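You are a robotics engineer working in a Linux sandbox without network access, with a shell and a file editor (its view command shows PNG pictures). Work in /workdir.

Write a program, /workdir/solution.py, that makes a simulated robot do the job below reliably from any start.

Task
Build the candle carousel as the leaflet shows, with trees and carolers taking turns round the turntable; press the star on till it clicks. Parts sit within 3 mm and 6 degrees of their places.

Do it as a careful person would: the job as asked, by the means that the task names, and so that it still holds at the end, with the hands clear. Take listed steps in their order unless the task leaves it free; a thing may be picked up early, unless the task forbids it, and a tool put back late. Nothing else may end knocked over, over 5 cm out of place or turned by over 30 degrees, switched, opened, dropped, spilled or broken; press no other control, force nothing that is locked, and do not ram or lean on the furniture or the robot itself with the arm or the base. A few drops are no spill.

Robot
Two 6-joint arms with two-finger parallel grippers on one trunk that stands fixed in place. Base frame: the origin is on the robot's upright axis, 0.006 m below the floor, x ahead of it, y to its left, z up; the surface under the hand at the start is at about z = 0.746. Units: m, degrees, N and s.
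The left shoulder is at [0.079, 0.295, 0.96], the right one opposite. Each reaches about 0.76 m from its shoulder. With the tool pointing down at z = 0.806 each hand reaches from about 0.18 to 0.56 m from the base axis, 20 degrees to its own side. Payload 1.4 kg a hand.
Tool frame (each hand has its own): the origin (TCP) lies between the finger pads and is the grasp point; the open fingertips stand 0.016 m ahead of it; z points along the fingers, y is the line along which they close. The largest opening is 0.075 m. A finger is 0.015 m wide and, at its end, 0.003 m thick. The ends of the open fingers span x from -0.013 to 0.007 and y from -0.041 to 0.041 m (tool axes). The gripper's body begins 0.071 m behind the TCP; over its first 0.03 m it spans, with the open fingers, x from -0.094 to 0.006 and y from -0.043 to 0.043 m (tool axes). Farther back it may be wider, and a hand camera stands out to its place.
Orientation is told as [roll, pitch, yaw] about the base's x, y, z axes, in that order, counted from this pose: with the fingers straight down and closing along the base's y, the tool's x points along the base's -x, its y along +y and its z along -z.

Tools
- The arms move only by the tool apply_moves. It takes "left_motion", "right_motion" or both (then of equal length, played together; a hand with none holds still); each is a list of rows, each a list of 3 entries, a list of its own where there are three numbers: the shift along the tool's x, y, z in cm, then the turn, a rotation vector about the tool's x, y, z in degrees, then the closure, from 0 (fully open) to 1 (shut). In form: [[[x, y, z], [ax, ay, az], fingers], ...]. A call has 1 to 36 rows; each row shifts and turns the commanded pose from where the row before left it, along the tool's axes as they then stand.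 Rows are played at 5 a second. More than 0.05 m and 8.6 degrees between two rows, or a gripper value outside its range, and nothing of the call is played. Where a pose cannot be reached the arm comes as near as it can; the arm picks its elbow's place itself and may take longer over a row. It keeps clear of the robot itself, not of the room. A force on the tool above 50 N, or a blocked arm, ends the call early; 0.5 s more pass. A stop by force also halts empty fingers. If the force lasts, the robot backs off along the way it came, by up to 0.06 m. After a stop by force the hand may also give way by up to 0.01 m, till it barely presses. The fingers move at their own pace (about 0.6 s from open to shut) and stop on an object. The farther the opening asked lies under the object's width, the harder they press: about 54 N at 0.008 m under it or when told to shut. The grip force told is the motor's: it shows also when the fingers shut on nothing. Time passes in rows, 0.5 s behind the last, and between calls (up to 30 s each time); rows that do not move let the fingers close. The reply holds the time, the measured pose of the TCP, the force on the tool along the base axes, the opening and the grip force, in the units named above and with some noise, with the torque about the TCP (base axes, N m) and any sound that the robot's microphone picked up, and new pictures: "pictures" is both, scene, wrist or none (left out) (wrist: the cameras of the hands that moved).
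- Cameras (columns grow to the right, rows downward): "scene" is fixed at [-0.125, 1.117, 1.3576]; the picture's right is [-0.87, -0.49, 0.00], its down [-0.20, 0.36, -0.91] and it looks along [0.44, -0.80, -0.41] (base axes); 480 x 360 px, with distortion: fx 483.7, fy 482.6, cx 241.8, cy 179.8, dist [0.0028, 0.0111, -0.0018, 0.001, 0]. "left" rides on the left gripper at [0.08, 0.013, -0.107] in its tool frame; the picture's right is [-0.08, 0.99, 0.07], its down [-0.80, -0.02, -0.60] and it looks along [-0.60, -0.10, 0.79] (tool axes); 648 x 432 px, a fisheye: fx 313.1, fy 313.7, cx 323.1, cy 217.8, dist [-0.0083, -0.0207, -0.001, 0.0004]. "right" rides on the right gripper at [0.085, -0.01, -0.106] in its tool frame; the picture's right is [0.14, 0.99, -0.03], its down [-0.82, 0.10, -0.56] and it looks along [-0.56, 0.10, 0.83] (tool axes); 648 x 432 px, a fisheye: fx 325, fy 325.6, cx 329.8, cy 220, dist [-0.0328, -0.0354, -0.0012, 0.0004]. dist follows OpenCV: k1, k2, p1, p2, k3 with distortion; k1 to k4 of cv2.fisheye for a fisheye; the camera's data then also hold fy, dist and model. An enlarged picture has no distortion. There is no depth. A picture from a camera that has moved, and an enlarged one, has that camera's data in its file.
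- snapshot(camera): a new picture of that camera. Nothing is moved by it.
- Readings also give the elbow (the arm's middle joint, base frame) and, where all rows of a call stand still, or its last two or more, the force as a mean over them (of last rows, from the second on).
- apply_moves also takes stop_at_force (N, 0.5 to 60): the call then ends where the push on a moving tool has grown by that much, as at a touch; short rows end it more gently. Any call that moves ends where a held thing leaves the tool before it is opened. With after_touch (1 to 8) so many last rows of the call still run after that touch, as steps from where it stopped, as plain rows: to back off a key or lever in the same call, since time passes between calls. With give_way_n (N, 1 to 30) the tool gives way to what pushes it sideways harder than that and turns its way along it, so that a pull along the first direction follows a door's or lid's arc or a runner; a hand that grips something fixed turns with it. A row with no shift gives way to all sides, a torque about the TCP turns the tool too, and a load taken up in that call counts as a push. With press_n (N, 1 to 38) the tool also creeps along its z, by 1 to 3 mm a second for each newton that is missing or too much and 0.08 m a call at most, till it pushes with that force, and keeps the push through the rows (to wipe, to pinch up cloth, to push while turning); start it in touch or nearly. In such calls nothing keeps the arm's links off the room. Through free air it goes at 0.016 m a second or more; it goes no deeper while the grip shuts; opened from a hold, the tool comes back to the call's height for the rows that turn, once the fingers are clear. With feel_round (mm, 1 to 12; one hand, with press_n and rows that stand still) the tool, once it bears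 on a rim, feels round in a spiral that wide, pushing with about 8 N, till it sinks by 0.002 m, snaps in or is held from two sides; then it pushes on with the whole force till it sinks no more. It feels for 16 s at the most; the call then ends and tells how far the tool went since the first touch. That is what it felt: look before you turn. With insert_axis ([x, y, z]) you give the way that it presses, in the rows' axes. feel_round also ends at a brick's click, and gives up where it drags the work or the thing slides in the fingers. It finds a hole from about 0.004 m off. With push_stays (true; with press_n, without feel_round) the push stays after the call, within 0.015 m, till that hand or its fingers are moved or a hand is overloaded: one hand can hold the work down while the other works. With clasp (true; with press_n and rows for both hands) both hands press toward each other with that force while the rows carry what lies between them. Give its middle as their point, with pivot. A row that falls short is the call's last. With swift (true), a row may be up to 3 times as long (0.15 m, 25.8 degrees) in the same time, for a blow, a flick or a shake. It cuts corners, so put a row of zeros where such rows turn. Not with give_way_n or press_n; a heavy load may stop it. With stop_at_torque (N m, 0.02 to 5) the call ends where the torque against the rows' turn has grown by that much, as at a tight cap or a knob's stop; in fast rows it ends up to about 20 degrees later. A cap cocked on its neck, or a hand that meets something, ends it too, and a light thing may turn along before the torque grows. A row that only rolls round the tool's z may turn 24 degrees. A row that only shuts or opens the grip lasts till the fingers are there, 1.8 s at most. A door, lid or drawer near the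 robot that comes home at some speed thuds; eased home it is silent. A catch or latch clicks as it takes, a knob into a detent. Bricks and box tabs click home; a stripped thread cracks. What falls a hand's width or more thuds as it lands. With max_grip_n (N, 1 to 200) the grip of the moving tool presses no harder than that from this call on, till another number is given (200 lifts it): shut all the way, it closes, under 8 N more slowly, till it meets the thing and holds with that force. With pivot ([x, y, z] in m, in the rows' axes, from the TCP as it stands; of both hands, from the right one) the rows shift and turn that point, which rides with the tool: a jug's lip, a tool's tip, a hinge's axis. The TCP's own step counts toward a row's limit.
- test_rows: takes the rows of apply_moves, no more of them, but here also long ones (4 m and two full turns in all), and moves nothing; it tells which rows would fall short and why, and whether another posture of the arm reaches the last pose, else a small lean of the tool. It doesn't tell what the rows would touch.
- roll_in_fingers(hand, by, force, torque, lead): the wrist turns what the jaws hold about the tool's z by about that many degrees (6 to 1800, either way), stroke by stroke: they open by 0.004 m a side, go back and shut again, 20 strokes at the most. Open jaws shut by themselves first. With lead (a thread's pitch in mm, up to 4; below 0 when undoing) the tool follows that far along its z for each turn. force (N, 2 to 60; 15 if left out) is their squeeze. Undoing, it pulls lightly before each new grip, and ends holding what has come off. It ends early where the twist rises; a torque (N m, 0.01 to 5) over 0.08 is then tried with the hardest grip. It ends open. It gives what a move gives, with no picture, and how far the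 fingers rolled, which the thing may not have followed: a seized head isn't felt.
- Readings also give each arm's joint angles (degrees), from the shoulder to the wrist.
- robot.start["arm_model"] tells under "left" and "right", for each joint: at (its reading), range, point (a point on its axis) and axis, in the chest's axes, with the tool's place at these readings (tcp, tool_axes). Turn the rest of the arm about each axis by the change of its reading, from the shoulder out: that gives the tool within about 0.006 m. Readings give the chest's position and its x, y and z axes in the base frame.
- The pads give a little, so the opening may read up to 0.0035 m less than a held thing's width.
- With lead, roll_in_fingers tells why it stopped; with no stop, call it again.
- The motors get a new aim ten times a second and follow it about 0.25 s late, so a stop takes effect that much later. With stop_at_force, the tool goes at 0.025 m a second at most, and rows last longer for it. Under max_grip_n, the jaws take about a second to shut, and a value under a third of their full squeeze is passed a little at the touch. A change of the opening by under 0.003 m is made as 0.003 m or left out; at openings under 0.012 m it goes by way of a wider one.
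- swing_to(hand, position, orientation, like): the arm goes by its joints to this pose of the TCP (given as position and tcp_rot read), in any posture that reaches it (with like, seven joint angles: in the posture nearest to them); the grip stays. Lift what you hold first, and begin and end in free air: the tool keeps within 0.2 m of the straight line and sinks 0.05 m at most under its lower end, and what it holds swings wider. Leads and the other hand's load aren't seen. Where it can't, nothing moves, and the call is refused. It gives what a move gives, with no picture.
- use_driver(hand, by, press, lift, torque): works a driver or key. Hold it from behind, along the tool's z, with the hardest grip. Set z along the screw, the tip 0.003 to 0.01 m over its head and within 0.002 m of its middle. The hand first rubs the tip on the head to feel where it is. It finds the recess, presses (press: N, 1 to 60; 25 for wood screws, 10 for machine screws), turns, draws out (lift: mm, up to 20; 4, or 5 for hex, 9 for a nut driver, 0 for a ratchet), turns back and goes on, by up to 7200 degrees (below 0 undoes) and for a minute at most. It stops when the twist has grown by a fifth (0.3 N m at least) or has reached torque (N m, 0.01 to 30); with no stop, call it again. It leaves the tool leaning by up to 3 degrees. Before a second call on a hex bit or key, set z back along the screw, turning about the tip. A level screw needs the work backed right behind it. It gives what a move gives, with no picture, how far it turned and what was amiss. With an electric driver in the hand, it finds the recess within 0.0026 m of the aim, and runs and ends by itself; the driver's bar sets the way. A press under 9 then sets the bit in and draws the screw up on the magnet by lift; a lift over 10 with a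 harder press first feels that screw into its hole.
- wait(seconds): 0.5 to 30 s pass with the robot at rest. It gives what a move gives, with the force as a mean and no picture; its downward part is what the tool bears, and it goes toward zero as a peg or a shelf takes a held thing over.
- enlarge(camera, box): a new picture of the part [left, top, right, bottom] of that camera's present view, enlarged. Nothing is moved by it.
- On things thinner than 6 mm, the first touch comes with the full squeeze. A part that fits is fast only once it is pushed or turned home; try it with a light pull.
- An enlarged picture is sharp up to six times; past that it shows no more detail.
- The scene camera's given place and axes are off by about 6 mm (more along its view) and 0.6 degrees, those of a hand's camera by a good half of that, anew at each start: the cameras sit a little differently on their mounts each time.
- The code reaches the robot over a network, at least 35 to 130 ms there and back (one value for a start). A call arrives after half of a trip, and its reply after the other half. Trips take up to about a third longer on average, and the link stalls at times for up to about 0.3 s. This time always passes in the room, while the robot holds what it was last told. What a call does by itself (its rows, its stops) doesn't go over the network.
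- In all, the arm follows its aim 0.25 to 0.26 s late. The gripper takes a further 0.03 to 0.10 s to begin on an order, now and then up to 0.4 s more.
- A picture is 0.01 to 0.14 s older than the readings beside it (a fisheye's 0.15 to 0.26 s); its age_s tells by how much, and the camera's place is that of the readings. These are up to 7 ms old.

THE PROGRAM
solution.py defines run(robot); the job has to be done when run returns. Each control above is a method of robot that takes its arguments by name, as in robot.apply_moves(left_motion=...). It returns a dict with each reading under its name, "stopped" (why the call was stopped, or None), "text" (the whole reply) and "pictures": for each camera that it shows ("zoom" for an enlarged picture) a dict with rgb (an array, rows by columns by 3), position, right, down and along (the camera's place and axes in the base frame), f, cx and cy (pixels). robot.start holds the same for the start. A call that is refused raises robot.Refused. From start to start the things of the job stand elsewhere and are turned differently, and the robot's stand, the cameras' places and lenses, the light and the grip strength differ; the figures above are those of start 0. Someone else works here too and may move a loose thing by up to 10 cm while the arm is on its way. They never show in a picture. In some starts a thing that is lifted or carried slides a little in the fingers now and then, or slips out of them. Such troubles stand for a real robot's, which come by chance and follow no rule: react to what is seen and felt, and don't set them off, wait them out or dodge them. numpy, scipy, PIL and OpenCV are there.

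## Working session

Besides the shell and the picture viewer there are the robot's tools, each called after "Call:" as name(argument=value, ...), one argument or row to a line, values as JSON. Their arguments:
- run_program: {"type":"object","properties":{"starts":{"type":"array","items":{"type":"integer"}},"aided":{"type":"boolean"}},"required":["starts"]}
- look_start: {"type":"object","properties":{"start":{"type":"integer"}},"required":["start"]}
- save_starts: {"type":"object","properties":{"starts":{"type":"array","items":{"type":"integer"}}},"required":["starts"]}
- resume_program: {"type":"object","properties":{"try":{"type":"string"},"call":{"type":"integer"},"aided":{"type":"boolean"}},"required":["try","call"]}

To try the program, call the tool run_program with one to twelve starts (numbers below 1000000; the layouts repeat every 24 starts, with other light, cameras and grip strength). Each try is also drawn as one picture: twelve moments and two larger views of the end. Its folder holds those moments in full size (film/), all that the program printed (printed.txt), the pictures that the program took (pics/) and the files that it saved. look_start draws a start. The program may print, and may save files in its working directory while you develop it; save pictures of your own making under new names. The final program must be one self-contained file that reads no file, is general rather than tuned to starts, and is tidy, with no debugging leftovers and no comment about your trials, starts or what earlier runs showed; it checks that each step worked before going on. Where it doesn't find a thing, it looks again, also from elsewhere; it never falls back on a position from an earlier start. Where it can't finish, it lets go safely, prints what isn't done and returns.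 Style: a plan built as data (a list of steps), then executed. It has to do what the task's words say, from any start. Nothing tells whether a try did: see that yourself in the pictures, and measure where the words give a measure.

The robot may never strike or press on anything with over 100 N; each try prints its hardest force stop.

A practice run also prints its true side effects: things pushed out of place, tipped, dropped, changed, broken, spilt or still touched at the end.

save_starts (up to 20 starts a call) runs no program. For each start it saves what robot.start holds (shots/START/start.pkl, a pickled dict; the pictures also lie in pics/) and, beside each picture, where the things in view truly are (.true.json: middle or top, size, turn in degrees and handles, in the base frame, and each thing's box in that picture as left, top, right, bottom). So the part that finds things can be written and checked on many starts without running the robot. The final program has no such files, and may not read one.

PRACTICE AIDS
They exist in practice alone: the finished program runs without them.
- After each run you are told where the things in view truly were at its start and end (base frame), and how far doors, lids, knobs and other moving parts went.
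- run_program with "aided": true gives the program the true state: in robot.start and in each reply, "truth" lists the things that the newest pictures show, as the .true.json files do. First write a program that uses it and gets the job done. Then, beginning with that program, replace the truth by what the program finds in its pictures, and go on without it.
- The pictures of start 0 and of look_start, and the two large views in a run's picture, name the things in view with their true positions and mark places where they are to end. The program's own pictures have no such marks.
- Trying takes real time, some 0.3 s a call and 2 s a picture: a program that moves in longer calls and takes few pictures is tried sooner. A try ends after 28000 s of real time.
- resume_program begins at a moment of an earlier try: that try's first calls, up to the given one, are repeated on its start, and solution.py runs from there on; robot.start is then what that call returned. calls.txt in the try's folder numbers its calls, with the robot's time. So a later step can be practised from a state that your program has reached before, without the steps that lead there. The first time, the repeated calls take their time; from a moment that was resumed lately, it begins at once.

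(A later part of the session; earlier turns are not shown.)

```bash
cd /workdir && cat src/d_kit.py src/e_pictures.py
```

```text
# ---------------------------------------------------------------- the kit (mm, at its nominal size)

@dataclass
class Mark:
    """A colour that shows at some spots of a part and not at others.

    A spot is x, y and z in the part, a step toward the eye and a step aside.
    """
    colour: str
    inside: np.ndarray
    outside: np.ndarray


def band(colour, radius, *heights):
    return Mark(colour, np.array([(0, 0, z, 0.9 * radius, 0) for z in heights]),
                np.array([(0, 0, z, 0, side * (radius + 4)) for z in heights for side in (-1, 1)]))


def patch(colour, inside, outside):
    return Mark(colour, *(np.pad(np.asarray(spots, float), ((0, 0), (0, 2))) for spots in (inside, outside)))


@dataclass(eq=False)
class Kind:
    name: str
    solids: list
    marks: list
    period: float = 0.0


def octagon(width, height=0.0):
    return ring_of(8, width / np.cos(22.5 * DEG), 22.5 * DEG) + UP * height


SOCKETS, CUPS = ring_of(4, 68, 45 * DEG), ring_of(4, 85)
BASE = Kind(
    "base",
    [slab(octagon(103.25), 0.4, 14.3), slab(octagon(100), 14.3, 17),
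     Turned([(12.83, 17), (12.83, 30.3), (6.77, 30.3), (5.44, 28.8), (5.44, 17, 0)])]
    + [Turned([(11.47, 17), (11.47, 31.4), (7.64, 31.4), (6.29, 29.9), (6.29, 17, 0)], at) for at in SOCKETS]
    + [Turned([(15.9, 17, 0), (15.9, 17.8), (10.39, 17.8), (10.39, 31.5), (8.36, 31.5), (7.48, 30), (7.48, 17, 0)], at)
       for at in CUPS],
    [patch("wood", np.r_[ring_of(4, 35), ring_of(8, 75)] + 17 * UP, ring_of(16, 128)),
     patch("red", np.r_[ring_of(12, 102), ring_of(12, 108, 0.26)] + 8 * UP, ring_of(6, 50) + 17 * UP)],
    period=90 * DEG)


# ---------------------------------------------------------------- pictures and model fitting

DIRECTIONS = 12


def camera_pose(data):
    axes = np.array([data["right"], data["down"], data["along"]], float).T
    return pose(data["position"], Rotation.from_matrix(axes).as_matrix())


class Picture:
    """A camera's picture, with the frame of the camera that took it."""

    def __init__(self, data, camera, screens=()):
        self.rgb = np.asarray(data["rgb"])
        self.camera = camera
        self.size = np.array(self.rgb.shape[1::-1])
        self.focal = np.array([data["f"], data.get("fy", data["f"])])
        self.centre = np.array([data["cx"], data["cy"]])
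        self.lens = np.asarray(data["dist"]) if data.get("model") == "fisheye" else None
        self.screens = list(screens)
        self.cache = {}

    def _bent(self, angle):
        return angle * np.polyval(np.r_[self.lens[::-1], 1], angle ** 2)

    def pixels(self, points):
        local = place(inverse(self.camera.world), points)
        if self.lens is None:
            return self.centre + self.focal * local[..., :2] / np.maximum(local[..., 2:], 1e-4)
        angle = np.minimum(np.arctan2(norm(local[..., :2]), local[..., 2]), 1.35)
        return self.centre + self.focal * unit(local[..., :2]) * self._bent(angle)[..., None]

    def rays(self, pixels):
        flat = (np.asarray(pixels, float) - self.centre) / self.focal
        angle = np.arctan(norm(flat)) if self.lens is None else norm(flat)
        for _ in range(0 if self.lens is None else 8):
            angle = np.minimum(angle + norm(flat) - self._bent(angle), 1.5)
        local = np.concatenate([unit(flat) * np.sin(angle)[..., None], np.cos(angle)[..., None]], -1)
        return local @ self.camera.world[:3, :3].T

    def on_level(self, pixels, height):
        rays, eye = self.rays(pixels), self.camera.position
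        return eye + rays * (height - eye[2]) / np.minimum(rays[..., 2:], -0.05)

    def covers(self, points, margin=3):
        pixels = self.pixels(points)
        ahead = unit(points - self.camera.position) @ self.camera.world[:3, 2] > np.cos(56 * DEG)
        return ahead & ((pixels > margin) & (pixels < self.size - 1 - margin)).all(-1)

    def shows(self, points, bodies):
        seen = self.covers(points)
        for body in list(bodies) + self.screens:
            if seen.any():
                seen[seen] = ~body.hides(points[seen], self.camera.position)
        return seen

    def grain(self, point):
        """The length that one pixel covers at a point."""
        way = point - self.camera.position
        return (norm(way) if self.lens is not None else abs(way @ self.camera.world[:3, 2])) / self.focal[0]

    def colours(self):
        """For each named colour, how much of it each pixel has; "free" marks those that no screen covers."""
        if "colours" not in self.cache:
            red, green, blue = cv2.split(np.log(cv2.GaussianBlur(self.rgb.astype(np.float32), (0, 0), 1.0) + 6))
            warmth, yellow, light = red - green, green - blue, red - cv2.blur(red, (61, 61))
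            pixels = np.stack(grid(np.arange(4, self.size[1], 8), np.arange(4, self.size[0], 8))[::-1], 1)
            free = self.shows(self.camera.position + 0.25 * self.rays(pixels), []).reshape(self.size[::-1] // 8)
            self.cache["colours"] = {
                "wood": ramp(warmth, 0.15, 0.45), "red": ramp(warmth, 0.45, 1.0), "green": ramp(warmth, 0.2, -0.25),
                "yellow": ramp(yellow, 0.6, 1.5) * ramp(warmth, 0.1, 0.3) * ramp(warmth, 1.2, 0.9),
                "white": ramp(blue - cv2.blur(blue, (121, 121)), -0.2, 0.9) * ramp(warmth + yellow, 1.2, 0.7),
                "dark": ramp(light, 0.3, -0.7) * ramp(warmth, -0.2, 0) * ramp(warmth, 1.0, 0.7),
                "free": cv2.resize(cv2.erode(free.astype(np.float32), None), tuple(self.size))}
        return self.cache["colours"]

    def sample(self, colour, points):
        """How much of a colour the points show, and whether they are in sight."""
        columns, rows = np.moveaxis(np.clip(np.rint(self.pixels(points)), 0, self.size - 1).astype(int), -1, 0)
        seen = self.colours()["free"][rows, columns] * (columns % (self.size[0] - 1) > 0) * (rows % (self.size[1] - 1) > 0)
        return self.colours()[colour][rows, columns] * seen, seen

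    def slopes(self, level):
        """Colour gradients at a level of the pyramid, in units of the picture's noise."""
        if ("slopes", level) not in self.cache:
            image = self.rgb.astype(np.float32)
            for _ in range(level):
                image = cv2.pyrDown(image)
            image = np.log(cv2.GaussianBlur(image, (0, 0), 1.0 if level == 0 else 0.6) + 30)
            image = image @ np.array([[0.33, 1, 0.4], [0.33, -1, 0.4], [0.33, 0, -0.8]], np.float32)
            slopes = np.stack([cv2.Sobel(image, -1, 1, 0), cv2.Sobel(image, -1, 0, 1)]) / 8
            noise = 1.48 * np.median(np.abs(slopes[:, ::3, ::3]), axis=(0, 1, 2))
            self.cache["slopes", level] = slopes / np.clip(noise, 0.002, 0.008).astype(np.float32)
        return self.cache["slopes", level]

    def edge_maps(self, level):
        """For each direction of an edge's normal, how well each pixel lies on such an edge."""
        if ("maps", level) not in self.cache:
            gx, gy = self.slopes(level)
            a, b = (cv2.GaussianBlur(m.sum(-1), (0, 0), 0.6) for m in (gx * gx - gy * gy, 2 * gx * gy))
            size, angle = np.hypot(a, b) ** 0.5, np.arctan2(b, a) / 2
            columns, rows = np.meshgrid(*(np.arange(n, dtype=np.float32) for n in size.shape[::-1]))
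            beside = [cv2.remap(size, columns + s * np.cos(angle), rows + s * np.sin(angle), cv2.INTER_LINEAR)
                      for s in (-1, 1, -3, 3)]
            crest = np.maximum(size - np.minimum(beside[2], beside[3]) - 1, 0) * (size >= np.maximum(*beside[:2]))
            crest = crest ** 2 / (crest ** 2 + 9)
            maps = [crest * np.maximum(np.cos(2 * (angle - np.pi * k / DIRECTIONS)), 0) ** 3 for k in range(DIRECTIONS)]
            self.cache["maps", level] = np.array([cv2.GaussianBlur(m, (0, 0), 1.0) * 2.5 for m in maps])
        return self.cache["maps", level]

    def edge_score(self, pixels, normals, level):
        """How well points with these normals lie on edges, from 0 to about 1 each."""
        maps = self.edge_maps(level)
        bins = np.rint(np.arctan2(normals[..., 1], normals[..., 0]) / np.pi * DIRECTIONS).astype(int) % DIRECTIONS
        at = np.clip(np.rint(pixels / 2 ** level).astype(int), 0, np.array(maps.shape[:0:-1]) - 1)
        return maps[bins, at[..., 1], at[..., 0]]

    def edges_near(self, pixels, normals, reach):
        """Offsets (pixels) and weights of the strongest edges along each normal."""
        level = int(np.clip(np.log2(reach / 6), 0, 3))
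        half = int(np.ceil(reach / 2 ** level)) + 1
        tangents = normals[:, ::-1] * [-1, 1]
        spots = (pixels[:, None, None] / 2 ** level + np.arange(-half, half + 1)[:, None, None] * normals[:, None, None]
                 + np.array([-2.0, 0, 2.0])[:, None] * tangents[:, None, None])
        spots = spots.reshape(len(pixels), -1, 2).astype(np.float32)
        gx, gy = (cv2.remap(s, spots, None, cv2.INTER_LINEAR).reshape(len(pixels), -1, 3, 3).mean(2)
                  for s in self.slopes(level))
        across = norm(gx * normals[:, :1, None] + gy * normals[:, 1:, None])
        skew = norm(gx * tangents[:, :1, None] + gy * tangents[:, 1:, None])[:, 1:-1]
        before, here, after = across[:, :-2], across[:, 1:-1], across[:, 2:]
        size = np.maximum(here - 1.5 * skew - 1, 0) * ((here > before) & (here >= after))
        offsets = np.arange(1 - half, half) + 0.5 * (after - before) / np.maximum(2 * here - before - after, 1e-6)
        best = np.argsort(-size, axis=1)[:, :3]
        size = np.take_along_axis(size, best, 1)
        return np.take_along_axis(offsets, best, 1) * 2 ** level * (size > 0), size / (size + 3)


class Trace:
    """The edges of a body that a picture should show."""

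    def __init__(self, picture, body, others=(), spacing=6):
        self.picture, self.body = picture, body
        step = max(spacing * picture.grain(body.position), 0.6 * MM)
        points, directions, outward = body.outline(picture.camera.position, step)
        seen = picture.shows(points + SKIN * outward, [body] + [b for b in others if b is not body])
        self.local = place(inverse(body.world), points[seen])
        self.directions = directions[seen] @ body.world[:3, :3]
        self.update()

    def update(self):
        self.points = place(self.body.world, self.local)
        self.pixels = self.picture.pixels(self.points)
        ahead = self.picture.pixels(place(self.body.world, self.local + 1e-5 * self.directions))
        self.normals = unit(ahead - self.pixels)[:, ::-1] * [1, -1]

    def match(self, reach):
        """Note the edges within reach (m) of each point, and how a shift of the point moves it over them."""
        self.pull = np.stack([((self.picture.pixels(self.points + 1e-5 * axis) - self.pixels) * self.normals).sum(1)
                              for axis in np.eye(3)], 1) / 1e-5
        self.reach = max(reach * np.median(norm(self.pull)), 2.5)
        self.offsets, self.weights = self.picture.edges_near(self.pixels, self.normals, self.reach)

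    def support(self, slack=0.35 * MM):
        """For each point, how clearly an edge lies on it."""
        if not len(self.points):
            return np.zeros(0)
        self.update()
        self.match(2 * slack)
        return (np.minimum(2 * self.weights, 1) * (np.abs(self.offsets) < self.reach / 2.2)).max(1)


def leeway(frame, shift, angle, pivot=None, axes=None):
    """One-sigma twists of a frame, as columns: shifts along and turns about axes through pivot."""
    axes = np.eye(3) if axes is None else axes
    arm = np.zeros(3) if pivot is None else frame.position - pivot
    twists = [np.r_[size * axis, 0, 0, 0] for size, axis in zip(np.broadcast_to(shift, 3), axes.T) if size]
    twists += [size * np.r_[np.cross(axis, arm), axis] for size, axis in zip(np.broadcast_to(angle, 3), axes.T) if size]
    return np.array(twists).T


class Fit:
    """Moves the loose frames, within their leeway, till the bodies' edges lie on those of the pictures."""

    def __init__(self, pictures, bodies, loose, others=()):
        self.pictures, self.bodies, self.loose = pictures, bodies, loose
        self.others = list(dict.fromkeys(list(bodies) + list(others)))
        ends = np.cumsum([0] + [twists.shape[1] for twists in loose.values()])
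        self.columns = {frame: slice(a, b) for frame, a, b in zip(loose, ends, ends[1:])}
        self.moved = np.zeros(ends[-1])
        self.stiffness = np.eye(ends[-1])
        self.traces, self.score = [], 0.0

    def trace(self, reach):
        traces = [Trace(picture, body, self.others) for picture in self.pictures for body in self.bodies]
        self.traces = [trace for trace in traces if len(trace.points) > 3]
        for trace in self.traces:
            trace.match(reach)
        return bool(self.traces)

    def motion(self, points, frame, against):
        """How points riding on frame move against another frame, for each free parameter."""
        result = np.zeros((len(points), 3, len(self.moved)))
        for sign, chain in ((1, frame.chain()), (-1, against.chain())):
            for link in (link for link in chain if link in self.loose):
                twists = self.loose[link]
                swing = np.cross(twists[3:].T[None], (points - link.position)[:, None])
                result[:, :, self.columns[link]] += sign * (twists[:3] + swing.transpose(0, 2, 1))
        return result

    def apply(self, step):
        for frame in sorted(self.loose, key=lambda frame: -len(frame.chain())):
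            frame.world = nudged(frame.world, self.loose[frame] @ step[self.columns[frame]])
        self.moved += step

    def seek(self, picture, bodies, reach):
        """Slide the bodies together over a picture, by up to reach (m), to where they fit best."""
        traces = [Trace(picture, body, self.others) for body in bodies]
        points, pixels, normals = (np.concatenate([getattr(t, name) for t in traces])
                                   for name in ("points", "pixels", "normals"))
        if len(points) < 10:
            return self
        middle, thin = points.mean(0), slice(None, None, 1 + len(points) // 400)
        span = reach / picture.grain(middle)
        level = int(np.clip(np.log2(min(span / 6, 0.9 * MM / picture.grain(middle))), 0, 3))
        steps = np.arange(-np.ceil(span / 2 ** level), np.ceil(span / 2 ** level) + 1) * 2 ** level
        shifts = np.stack(np.meshgrid(steps, steps), -1).reshape(-1, 2)
        scores = picture.edge_score(pixels[thin] + shifts[:, None], normals[thin], level).mean(1)
        best = shifts[np.argmax(scores * (1 - 0.15 * (norm(shifts) / span) ** 2))]
        self.score = scores.max()
        slope = (picture.pixels(middle + 1e-5 * np.eye(3)) - picture.pixels(middle)).T / 1e-5
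        effect = slope @ self.motion(middle[None], bodies[0], picture.camera)[0]
        gain = np.linalg.solve(self.stiffness, effect.T)
        self.apply(gain @ np.linalg.solve(effect @ gain + 0.25 * np.eye(2), best))
        self.stiffness += effect.T @ effect / 4 ** level
        return self

    def settle(self, *reaches):
        """Refine with edges looked for within each of these distances (m) in turn."""
        for reach in reaches:
            if not self.trace(reach):
                break
            effect = np.concatenate([np.einsum("ni,nik->nk", t.pull, self.motion(t.points, t.body, t.picture.camera))
                                     for t in self.traces])
            offsets, weights = (np.concatenate([getattr(t, name) for t in self.traces]) for name in ("offsets", "weights"))
            spans = np.concatenate([np.full(len(t.points), t.reach) for t in self.traces])
            step = np.zeros(len(self.moved))
            for share in (0.5, 0.4, 0.33, 0.27, 0.22, 0.2):
                width = np.maximum(share * spans, 0.6)
                belief = weights * np.exp(-0.5 * ((offsets - (effect @ step)[:, None]) / width[:, None]) ** 2)
                total = belief.sum(1) + 1e-9
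                weighted = effect.T * total / (total + 0.15) / (2 * width) ** 2
                self.stiffness = weighted @ effect + np.eye(len(step))
                step = np.linalg.solve(self.stiffness, weighted @ ((belief * offsets).sum(1) / total) - self.moved)
            self.apply(step)
        return self

    def support(self, body):
        """The share of a body's visible edges that the pictures bear out."""
        values = np.concatenate([np.zeros(5)] + [t.support() for t in self.traces if t.body is body])
        return values.mean()
```

```bash
cd /workdir && cat src/f_arms.py src/g_finding.py
```

```text
# ---------------------------------------------------------------- the arms

WIDEST = 0.075
FINGER = np.array([[16, -5.3, 0, 3], [-8.2, -26.8, 0.6, 6.7], [-55, -66, 3.6, 25.7], [-66, -96, 3.6, 28]])
HAND_BALLS = np.array([(x, y, -80, 17) for x in (-4, -24, -44, -64, -84) for y in (-33, -11, 11, 33)]
                      + [(-44, 0, z, 36) for z in (-105, -135, -165, -195)]
                      + [(x, 0, -115, 13) for x in (0, 15, 30, 45, 60)]) * MM
LINK_BALLS = {0: [(0, 0, -60, 50), (10, 0, 0, 55)],
              1: [(0, 0, 55, 45), (0, 0, 110, 42), (0, 0, 160, 42), (0, 0, 210, 45), (0, 0, 264, 55)],
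              2: [(x, 0, 60, 45) for x in (45, 95, 145, 195, 245)],
              3: [(40, 0, -20, 40), (68, 0, -74, 48)]}
SHELF = Body(None, [box((-80, 160), (-432, 432), (798, 862))])
STIFFNESS = np.array([80, 80, 80, 10, 10, 10])
FRICTION = np.array([0.12, 0.28, 0.26, 0.2, 0.14, 0.18]) * DEG
BACKLASH = np.array([0.14, 0, 0, 0, 0.07, 0.1]) * DEG
USUAL_ERRORS = np.array([0, 0, 0, 0, 0, 0, 0.8, 0.15]) * DEG
ERROR_SPREAD = np.array([0.5, 0.6, 0.8, 2.2, 2, 1.5, 0.4, 0.15]) * DEG


@lru_cache(64)
def finger_solids(opening_mm):
    """The fingers' three pieces each; the rows of FINGER are z, rear x, inner y and outer y."""
    return [Block([(x, side * (opening_mm / 2 + y), z) for z, rear, *faces in rows for x in (rear, 6.5) for y in faces])
            for rows in zip(FINGER, FINGER[1:]) for side in (-1, 1)]


@lru_cache(64)
def finger_balls(opening_mm):
    balls = []
    for z in (13.5, 8, 2, -5, -13, -22, -33, -46, -62):
        rear, inner, outer = (np.interp(-z, -FINGER[:, 0], column) for column in FINGER.T[1:])
        radius = (outer - inner) / 2 + 0.8
        for x in np.linspace(rear + 0.7 * radius, 6.5 - 0.7 * radius, int((6.5 - rear) / (radius + 5)) + 1):
            balls += [(x, side * (opening_mm + inner + outer) / 2, z, radius) for side in (-1, 1)]
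    return np.array(balls) * MM


class Arm:
    """One arm: its readings, its commands, and where its tool truly is.

    Joint angles are true ones unless they are called the motors'.
    """

    def __init__(self, robot, hand):
        self.robot, self.hand = robot, hand
        self.errors, self.drift = USUAL_ERRORS.copy(), np.zeros(6)
        self.held, self.heard = None, ""
        self.rubbing, self.play_taken = np.zeros(6), np.zeros(6)
        self.motors = self.motors_in(robot.start)
        self.read(robot.start)
        self.aim, self.asked_opening = self.motors, self.opening
        self.mount = inverse(tool_pose(hand, self.motors)) @ camera_pose(robot.start["pictures"][hand])

    def slack(self, motors):
        """What the true joint angles have over the motors': offsets and the wrist's droop."""
        result = np.zeros_like(motors) + self.errors[:6] + self.drift
        result[..., 3] -= self.errors[6] * np.sin(motors[..., 1:4].sum(-1))
        result[..., 4] -= self.errors[7] * np.tanh(motors[..., 4] / 0.15)
        return result

    def motors_in(self, reply):
        axes = Rotation.from_euler("xyz", reply[f"{self.hand}_tcp_rot"], degrees=True).as_matrix() @ FINGERS_DOWN
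        return joints_for(self.hand, pose(reply[f"{self.hand}_position"], axes))[0]

    def note_motors(self, motors):
        self.play_taken = np.clip(self.play_taken + motors - self.motors, -BACKLASH, BACKLASH)
        self.motors = motors

    def read(self, reply):
        self.note_motors(self.motors_in(reply))
        self.opening = reply[f"{self.hand}_opening"]
        self.force = np.array(reply[f"{self.hand}_contact_force"])
        self.refresh()

    def refresh(self):
        self.joints = self.motors + self.slack(self.motors) - self.play_taken
        self.tool = Frame(tool_pose(self.hand, self.joints))
        if self.held:
            self.held.parent = self.tool

    def trust_tool(self):
        """Take the tool's frame, as a fit has left it, to be true."""
        joints = joints_for(self.hand, self.tool.world)[0]
        self.drift, self.joints = self.drift + joints - self.joints, joints

    def solve(self, tools):
        """Joint angles for tool poses, and the room (rad) that is left to the end of the arm's range."""
        joints, stretch = joints_for(self.hand, tools)
        motors = joints - self.slack(joints)
        room = np.minimum(motors - JOINT_RANGE[:, 0], JOINT_RANGE[:, 1] - motors).min(-1)
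        return joints, np.minimum(room, stretch)

    def hand_balls(self, opening):
        camera = np.r_[place(self.mount, [0, 0, -0.012]), 0.026]
        return np.r_[finger_balls(round(opening / MM)), HAND_BALLS, [camera]]

    def balls(self, joints, opening, links=(2, 3)):
        """Centres and radii of balls round the hand and these links."""
        frames = forward(self.hand, joints)
        sets = [(6, self.hand_balls(opening))] + [(k, np.array(LINK_BALLS[k]) * MM) for k in links]
        centres = np.concatenate([place(frames[..., k, :, :], balls[:, :3]) for k, balls in sets], -2)
        return centres, np.concatenate([balls[:, 3] for _, balls in sets])

    def own_gap(self, joints):
        """How far the fingertips and the camera stay from the arm's own foot and upper arm."""
        frames = forward(self.hand, joints)
        tips = place(frames[..., 6, :, :], [self.mount[:3, 3], (0, 0.03, 0), (0, -0.03, 0)])
        gaps = []
        for k in (0, 1):
            balls = np.array(LINK_BALLS[k]) * MM
            centres = place(frames[..., k, :, :], balls[:, :3])
            gaps.append((norm(tips[..., None, :] - centres[..., None, :, :]) - balls[:, 3]).min((-1, -2)))
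        return np.minimum(*gaps) - 0.03

    def bulk(self, joints=None, opening=None):
        joints = self.joints if joints is None else joints
        return Body(None, [Balls(*self.balls(joints, opening or self.opening, LINK_BALLS))])

    def gripper(self):
        solids = finger_solids(round(self.opening / MM, 1)) + [box((-98, 10), (-70, 70), (-100, -60))]
        return Body(None, solids, parent=self.tool)

    def picture(self, points=None):
        """A picture from the hand's camera; with points, an enlarged one that just takes them in."""
        camera = Frame(self.mount, self.tool)
        if points is None:
            data = self.robot.snapshot(camera=self.hand)["pictures"][self.hand]
        else:
            whole = Picture(self.robot.start["pictures"][self.hand], camera)
            pixels = whole.pixels(points)
            side = int(np.clip(np.ptp(pixels, axis=0).max(), 108, 400))
            corner = np.clip((pixels.max(0) + pixels.min(0) - side) / 2, 0, whole.size - 1 - side).astype(int)
            window = [*corner.tolist(), *(corner + side).tolist()]
            data = self.robot.enlarge(camera=self.hand, box=window)["pictures"]["zoom"]
        return Picture(data, camera, [self.gripper(), SHELF])

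    def play(self, aims, **options):
        """Send the motors to these joint angles, one row each."""
        tools = tool_pose(self.hand, np.r_[[self.aim], aims])
        closure = float(np.clip(1 - self.asked_opening / WIDEST, 0, 1))
        rows = [[(100 * step[:3, 3]).tolist(), (turn_of(step[:3, :3]) / DEG).tolist(), closure]
                for step in inverse(tools[:-1]) @ tools[1:]]
        for first in range(0, len(rows), 36):
            reply = self.robot.apply_moves(**{f"{self.hand}_motion": rows[first:first + 36]}, **options)
            for aim in aims[first:first + 36]:
                rubbing = np.clip(self.rubbing + aim - self.aim, -FRICTION, FRICTION)
                self.note_motors(self.motors + (aim - rubbing) - (self.aim - self.rubbing))
                self.aim, self.rubbing = aim, rubbing
            self.read(reply)
            self.heard += reply["text"]
            if reply["stopped"]:
                self.aim = self.motors
                raise Trouble(f"the {self.hand} arm was stopped: {reply['stopped']}")

    def follow(self, *legs, speed=0.22, rest=0):
        """Go along legs of motor angles, each begun and ended gently."""
        aims = [self.aim]
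        for leg in legs:
            corners = np.r_[aims[-1:], np.atleast_2d(leg)]
            fine = np.concatenate([np.linspace(a, b, 12) for a, b in zip(corners, corners[1:])])
            tools = tool_pose(self.hand, fine)
            steps = inverse(tools[:-1]) @ tools[1:]
            rows = np.maximum(norm(steps[:, :3, 3]), 0.31 * norm(turn_of(steps[:, :3, :3]))) / (speed / 5)
            rows = np.r_[0, np.cumsum(rows + 1e-9)]
            shares = np.r_[0.45, np.ones(int(np.ceil(max(rows[-1] - 0.9, 0)))), 0.45]
            marks = np.cumsum(shares) * rows[-1] / shares.sum()
            aims += list(np.stack([np.interp(marks, rows, column) for column in fine.T], 1))
        self.play(np.array(aims[1:] + aims[-1:] * rest))

    def motors_for(self, joints):
        return joints - self.slack(joints - self.slack(joints))

    def go(self, *stations, speed=0.22, rest=1):
        self.follow(*self.motors_for(np.array(stations)), speed=speed, rest=rest)

    def aim_for(self, change):
        """The aim that changes the true joint angles by so much, friction and backlash allowed for."""
        way, share = np.sign(change), ramp(np.abs(change), 0.02 * DEG, 0.08 * DEG)
        return self.aim + change + share * (way * (FRICTION + BACKLASH) - self.rubbing - self.play_taken)

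    def home_in(self, goal, point=(0, 0, 0), tolerance=0.7 * MM, tries=4):
        """Correct the aim till a point of the tool is where it would be at the goal."""
        weights = 1 / np.array([0.25 * MM, 0.25 * MM, 0.6 * MM, 0.2 * DEG, 0.2 * DEG, 0.2 * DEG])
        for _ in range(tries):
            miss = twist_between(self.tool.world @ pose(point), goal @ pose(point))
            if norm(miss * weights) < tolerance * weights[0]:
                break
            effect = weights[:, None] * jacobian(self.hand, self.joints, place(self.tool.world, point))
            change = np.linalg.solve(effect.T @ effect + np.eye(6) / (1.0 * DEG) ** 2, effect.T @ (weights * miss))
            self.play(self.aim_for(change)[None])

    def set_fingers(self, opening, **options):
        self.asked_opening = opening
        self.play(self.aim[None], **options)


# ---------------------------------------------------------------- finding things

FAINTLY_SEEN = 0.36


def paint_score(pictures, marks, poses, scale):
    """How well the pictures show a part's colours at each of these poses."""
    result = np.zeros(len(poses))
    for mark in marks:
        for sign, spots in ((1, mark.inside * MM * scale), (-1, mark.outside * MM * scale)):
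            amount, seen = 0, 0.15 * len(spots)
            for picture in pictures:
                side = unit(np.cross(poses[:, :3, 2], picture.camera.position - poses[:, :3, 3]))
                steps = np.stack([np.cross(side, poses[:, :3, 2]), side], 1)
                values, weights = picture.sample(mark.colour, place(poses, spots[:, :3]) + spots[:, 3:] @ steps)
                amount, seen = amount + values.sum(1), seen + weights.sum(1)
            result += sign * amount / seen
    return result / len(marks)


def peaks(points, scores, apart, count):
    """Indices of the best scores whose points keep apart from each other."""
    scores, found = scores.copy(), []
    while len(found) < count and len(scores) and scores.max() > -np.inf:
        found.append(int(scores.argmax()))
        scores[norm(points - points[found[-1]]) < apart] = -np.inf
    return found


def spot_base(picture, base):
    """Put the base where a picture of a roughly known camera shows it; gives the share of its edges seen."""
    x, y, z = grid(np.arange(0.25, 0.75, 0.008), np.arange(-0.35, 0.35, 0.008), base.position[2:])
    spots = np.c_[x, y, z]
    best = (0.99 * FAINTLY_SEEN, base.world)
    for k in peaks(spots, paint_score([picture], BASE.marks, pose(spots), base.scale), 0.06, 3):
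        trials = []
        for yaw in np.arange(0, 90, 9) * DEG:
            base.world = pose(spots[k]) @ spun(yaw)
            fit = Fit([picture], [base], {base: leeway(base, (0.02, 0.02, 0), 0)}).seek(picture, [base], 20 * MM)
            trials.append((fit.score, base.world))
        for _, base.world in sorted(trials, key=lambda trial: -trial[0])[:3]:
            fit = Fit([picture], [base], {base: leeway(base, 12 * MM, 3 * DEG)})
            fit.settle(8 * MM, 6 * MM, 4 * MM, 3 * MM, 2 * MM, 2 * MM)
            best = max(best, (fit.support(base), base.world), key=lambda trial: trial[0])
        if best[0] > 0.55:
            break
    base.world = best[1]
    return best[0]
```

```bash
cd /workdir && cat src/h_planning.py src/i_bench.py
```

```text
# ---------------------------------------------------------------- room to move

WIDE_BERTH = 0.04
TRAVEL_GAP = 0.018
JOINT_PACE = np.array([1.6, 1.4, 1.1, 1.1, 1.2, 1.3])


def travel_time(a, b):
    return norm((a - b) * JOINT_PACE)


class Space:
    """What an arm has to keep clear of."""

    def __init__(self, arm, floor, bodies):
        self.arm, self.floor = arm, floor
        self.bodies = [(body, *body.bounds()) for body in bodies]

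    def gaps(self, centres, radii, limit=WIDE_BERTH):
        """The least distance, up to limit, of each set of balls from the bodies."""
        x, y, z = points = np.ascontiguousarray(centres.reshape(-1, 3).T)
        radii = np.broadcast_to(radii, centres.shape[:-1]).ravel()
        free = np.minimum(radii + limit, z - self.floor)
        for body, low, high in self.bodies:
            near = np.flatnonzero((z - free < high[2]) & (y + free > low[1]) & (y - free < high[1]))
            near = near[(x[near] + free[near] > low[0]) & (x[near] - free[near] < high[0])]
            if len(near):
                free[near] = body.distance(points[:, near].T, free[near])
        return (free - radii).reshape(centres.shape[:-1]).min(-1)

    def clearance(self, joints, opening, limit=WIDE_BERTH, load=None):
        """The arm's least gap in each posture; load gives points of a held part in the tool's frame."""
        centres, radii = self.arm.balls(joints, opening)
        if load is not None:
            centres = np.concatenate([centres, place(tool_pose(self.arm.hand, joints), load)], -2)
            radii = np.r_[radii, np.full(len(load), 2 * MM)]
        return np.minimum(self.gaps(centres, radii, limit), self.arm.own_gap(joints))

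    def route(self, goal, opening, load=None):
        """Stations on a clear way from where the arm is to the goal."""
        ends = np.array([self.arm.joints, goal])
        end_gaps = self.clearance(ends, opening, TRAVEL_GAP, load)

        def clear(path):
            needed = (end_gaps - 2 * MM + 0.04 * travel_time(path[:, None], ends)).min(1)
            return self.clearance(path, opening, TRAVEL_GAP, load) >= np.minimum(needed, TRAVEL_GAP - MM)

        random = np.random.default_rng(0)
        shares = np.clip(random.uniform(-0.5, 1.5, (240, 1)) + random.normal(0, 0.25, (240, 6)), 0, 1)
        lift, bend = random.uniform(0, 0.7, 240), random.uniform(-1.2, 0.6, 240)
        nodes = ends[0] + shares * (goal - ends[0])
        nodes[:, 1:4] += lift[:, None] * np.c_[-np.ones(240), -bend, 1 + bend]
        nodes = nodes[self.arm.solve(tool_pose(self.arm.hand, nodes))[1] > 0]
        nodes = np.r_[ends, nodes[clear(nodes)]]
        costs, checked = travel_time(nodes[:, None], nodes) + 0.3, set()
        for _ in range(150):
            before = dijkstra(costs, indices=0, return_predecessors=True)[1]
            stations = [1]
            while stations[0] > 0:
                stations.insert(0, before[stations[0]])
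            if stations[0] < 0:
                break
            for a, b in sorted(set(zip(stations, stations[1:])) - checked):
                if not clear(np.linspace(nodes[a], nodes[b], int(35 * travel_time(nodes[a], nodes[b])) + 3)).all():
                    alike = np.outer(*(np.exp(-travel_time(nodes, nodes[k]) / 0.2) for k in (a, b)))
                    costs += 0.5 * alike
                    costs[a, b] = np.inf
                    break
                checked.add((a, b))
            else:
                return nodes[stations[1:]]
        raise Trouble(f"the {self.arm.hand} arm has no clear way")

    def viewpoints(self, target, distances):
        """Clear postures in which the camera has a target beside the fingers, and the camera's places."""
        yaw, tilt, distance = grid(np.arange(-180, 180, 15) * DEG, np.arange(-10, 71, 10) * DEG, distances)
        tools = hand_pose(target, yaw, tilt)
        tools = tools @ pose(-place(self.arm.mount, np.outer(distance, unit([0, -0.3, 1]))))
        joints, room = self.arm.solve(tools)
        good = np.flatnonzero(room > 0.06)
        good = good[self.clearance(joints[good], WIDEST) > 0.025]
        return joints[good], (tools[good] @ self.arm.mount)[:, :3, 3]


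# ---------------------------------------------------------------- getting to know the bench

ROUND_THE_BASE = [box((125, 900), (-900, 900), (0, 170), spun(angle)) for angle in np.arange(4) * 90 * DEG]


class Bench:
    """The arms and all that is known about the things on the table."""

    def __init__(self, robot):
        self.robot = robot
        self.arms = [Arm(robot, hand) for hand in HANDS]
        self.table, self.scale = 0.74, 1.0
        self.base = Body(BASE, BASE.solids, local=pose((0.48, 0, self.table)))
        self.things = []
        self.unknown = [Body(None, [box((0, 1000), (-800, 800), (700, 915))])]

    def other(self, arm):
        return self.arms[arm is self.arms[0]]

    def space(self, arm, without=(), alone=False):
        bodies = [thing for thing in self.things if thing not in without and thing is not arm.held]
        return Space(arm, self.table, bodies + self.unknown + [SHELF] + ([] if alone else [self.other(arm).bulk()]))

    def travel(self, arm, goal):
        arm.go(*self.space(arm).route(goal, max(arm.opening, arm.asked_opening)))

    def stand_by(self, arm, opening=WIDEST):
        side, arm.asked_opening = np.sign(SHOULDER[arm.hand][1]), opening
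        goal = arm.solve(hand_pose((0.36, side * 0.27, 1.01), -side * 35 * DEG, 20 * DEG))[0]
        if travel_time(goal, arm.joints) > 0.1:
            self.travel(arm, goal)

    def view_from_elsewhere(self, arm, target, distances, earlier):
        """Take the arm to a view of the target that differs from the earlier postures."""
        arm.asked_opening = WIDEST
        joints, eyes = self.space(arm).viewpoints(target, distances)
        if not len(joints):
            raise Trouble(f"the {arm.hand} arm has no place to look from")
        blocker, around = self.other(arm).bulk(), target + np.r_[ring_of(6, 0.08), [UP * 0]]
        hidden = np.array([(blocker.hides(around, eye) | SHELF.hides(around, eye)).mean() for eye in eyes])
        novelty = np.minimum(travel_time(joints[:, None], np.array(earlier)).min(1), 2.2) if len(earlier) else 0
        merit = novelty - 4 * hidden + 5 * np.minimum(unit(eyes - target)[:, 2], 0.7) - 4 * norm(eyes - target)
        self.travel(arm, joints[np.argmax(merit - 0.3 * travel_time(joints, arm.joints))])

    def find_mount(self, arm):
        """Find where the camera sits by the look of the fingers."""
        picture = arm.picture(place(arm.tool.world, np.array([(0, -45, 35), (0, 45, 35), (6, 0, -50)]) * MM))
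        fingers = Body(None, picture.screens[0].solids[:4], parent=arm.tool)
        picture.screens = []
        fit = Fit([picture], [fingers], {picture.camera: leeway(picture.camera, 3.5 * MM, 0.3 * DEG)})
        fit.seek(picture, [fingers], 9 * MM).settle(4 * MM, 3 * MM, 2 * MM, 1 * MM, 0.5 * MM)
        if fit.support(fingers) > 0.3:
            arm.mount = picture.camera.local
        return fit.support(fingers)

    def sight_base(self, arm, reach):
        """The base's pose in the camera's frame, as if of nominal size, or None."""
        base = Body(BASE, BASE.solids, self.scale, self.base.world)
        picture = arm.picture(base.point(ring_of(8, 125) + 15 * UP))
        fit = Fit([picture], [base], {base: leeway(base, 10 * MM, 3 * DEG)}, [self.other(arm).bulk()])
        fit.seek(picture, [base], reach).settle(6 * MM, 4 * MM, 3 * MM, 2 * MM, MM, MM)
        if fit.support(base) > 0.45:
            seen = inverse(picture.camera.world) @ base.world
            return arm, arm.motors - arm.play_taken, pose(seen[:3, 3] / self.scale, seen[:3, :3])
        return None

    def calibrate(self, sightings, mounts):
        """Find the joints' errors, the kit's size and the base's place that explain the sightings."""
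        def adopt(values):
            for arm, mount, own in zip(self.arms, mounts, values[5:].reshape(2, -1)):
                arm.errors = USUAL_ERRORS + own[:8] * ERROR_SPREAD
                arm.mount = nudged(pose(), own[8:] * np.repeat([0.6 * MM, 0.35 * DEG], 3)) @ mount
            self.scale = self.base.scale = 1 + 0.05 * values[4]
            self.table = 0.74 + 0.012 * values[2]
            self.base.world = pose((*values[:2], self.table)) @ spun(10 * values[3])

        def misfit(values):
            adopt(values)
            twists = []
            for arm, motors, seen in sightings:
                camera = tool_pose(arm.hand, motors + arm.slack(motors)) @ arm.mount
                base = camera @ pose(seen[:3, 3] * self.scale, seen[:3, :3])
                twists += [(base[:3, 3] - self.base.position) / MM, base[:2, 2] / (0.25 * DEG),
                           [wrap(yaw_of(base) - 10 * values[3], BASE.period) / (0.25 * DEG)]]
            return np.concatenate(twists + [values])

        guess = np.r_[self.base.position[:2], 0, yaw_of(self.base.world) / 10, np.zeros(29)]
        result = least_squares(misfit, guess, method="lm", max_nfev=4 * 34)
        adopt(result.x)
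        for arm in self.arms:
            arm.refresh()
        return result.fun

    def get_bearings(self):
        """Find the base, and learn from views of it where the hands and their cameras truly are."""
        for arm in self.arms:
            self.stand_by(arm, 0.03)
        for arm in self.arms:
            self.find_mount(arm)
        mounts, sightings = [arm.mount for arm in self.arms], []
        for arm in self.arms[::-1]:
            self.stand_by(self.other(arm))
            postures, count = [], 0
            while count < 5:
                if len(postures) > 10:
                    raise Trouble("the base was not found")
                if postures:
                    aside = np.array([0.03, 0.13 * (-1) ** len(postures), 0]) * (count < 3)
                    self.view_from_elsewhere(arm, self.base.position + aside, np.arange(0.2, 0.5, 0.04), postures)
                postures.append(arm.joints)
                if not count and spot_base(arm.picture(), self.base) < FAINTLY_SEEN:
                    continue
                sighting = self.sight_base(arm, 30 * MM)
                if sighting:
                    count += 1
                    sightings.append(sighting)
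                    self.calibrate(sightings, mounts)
                if count > 2:
                    self.things, self.unknown = [self.base], [Body(None, ROUND_THE_BASE, parent=self.base)]
```

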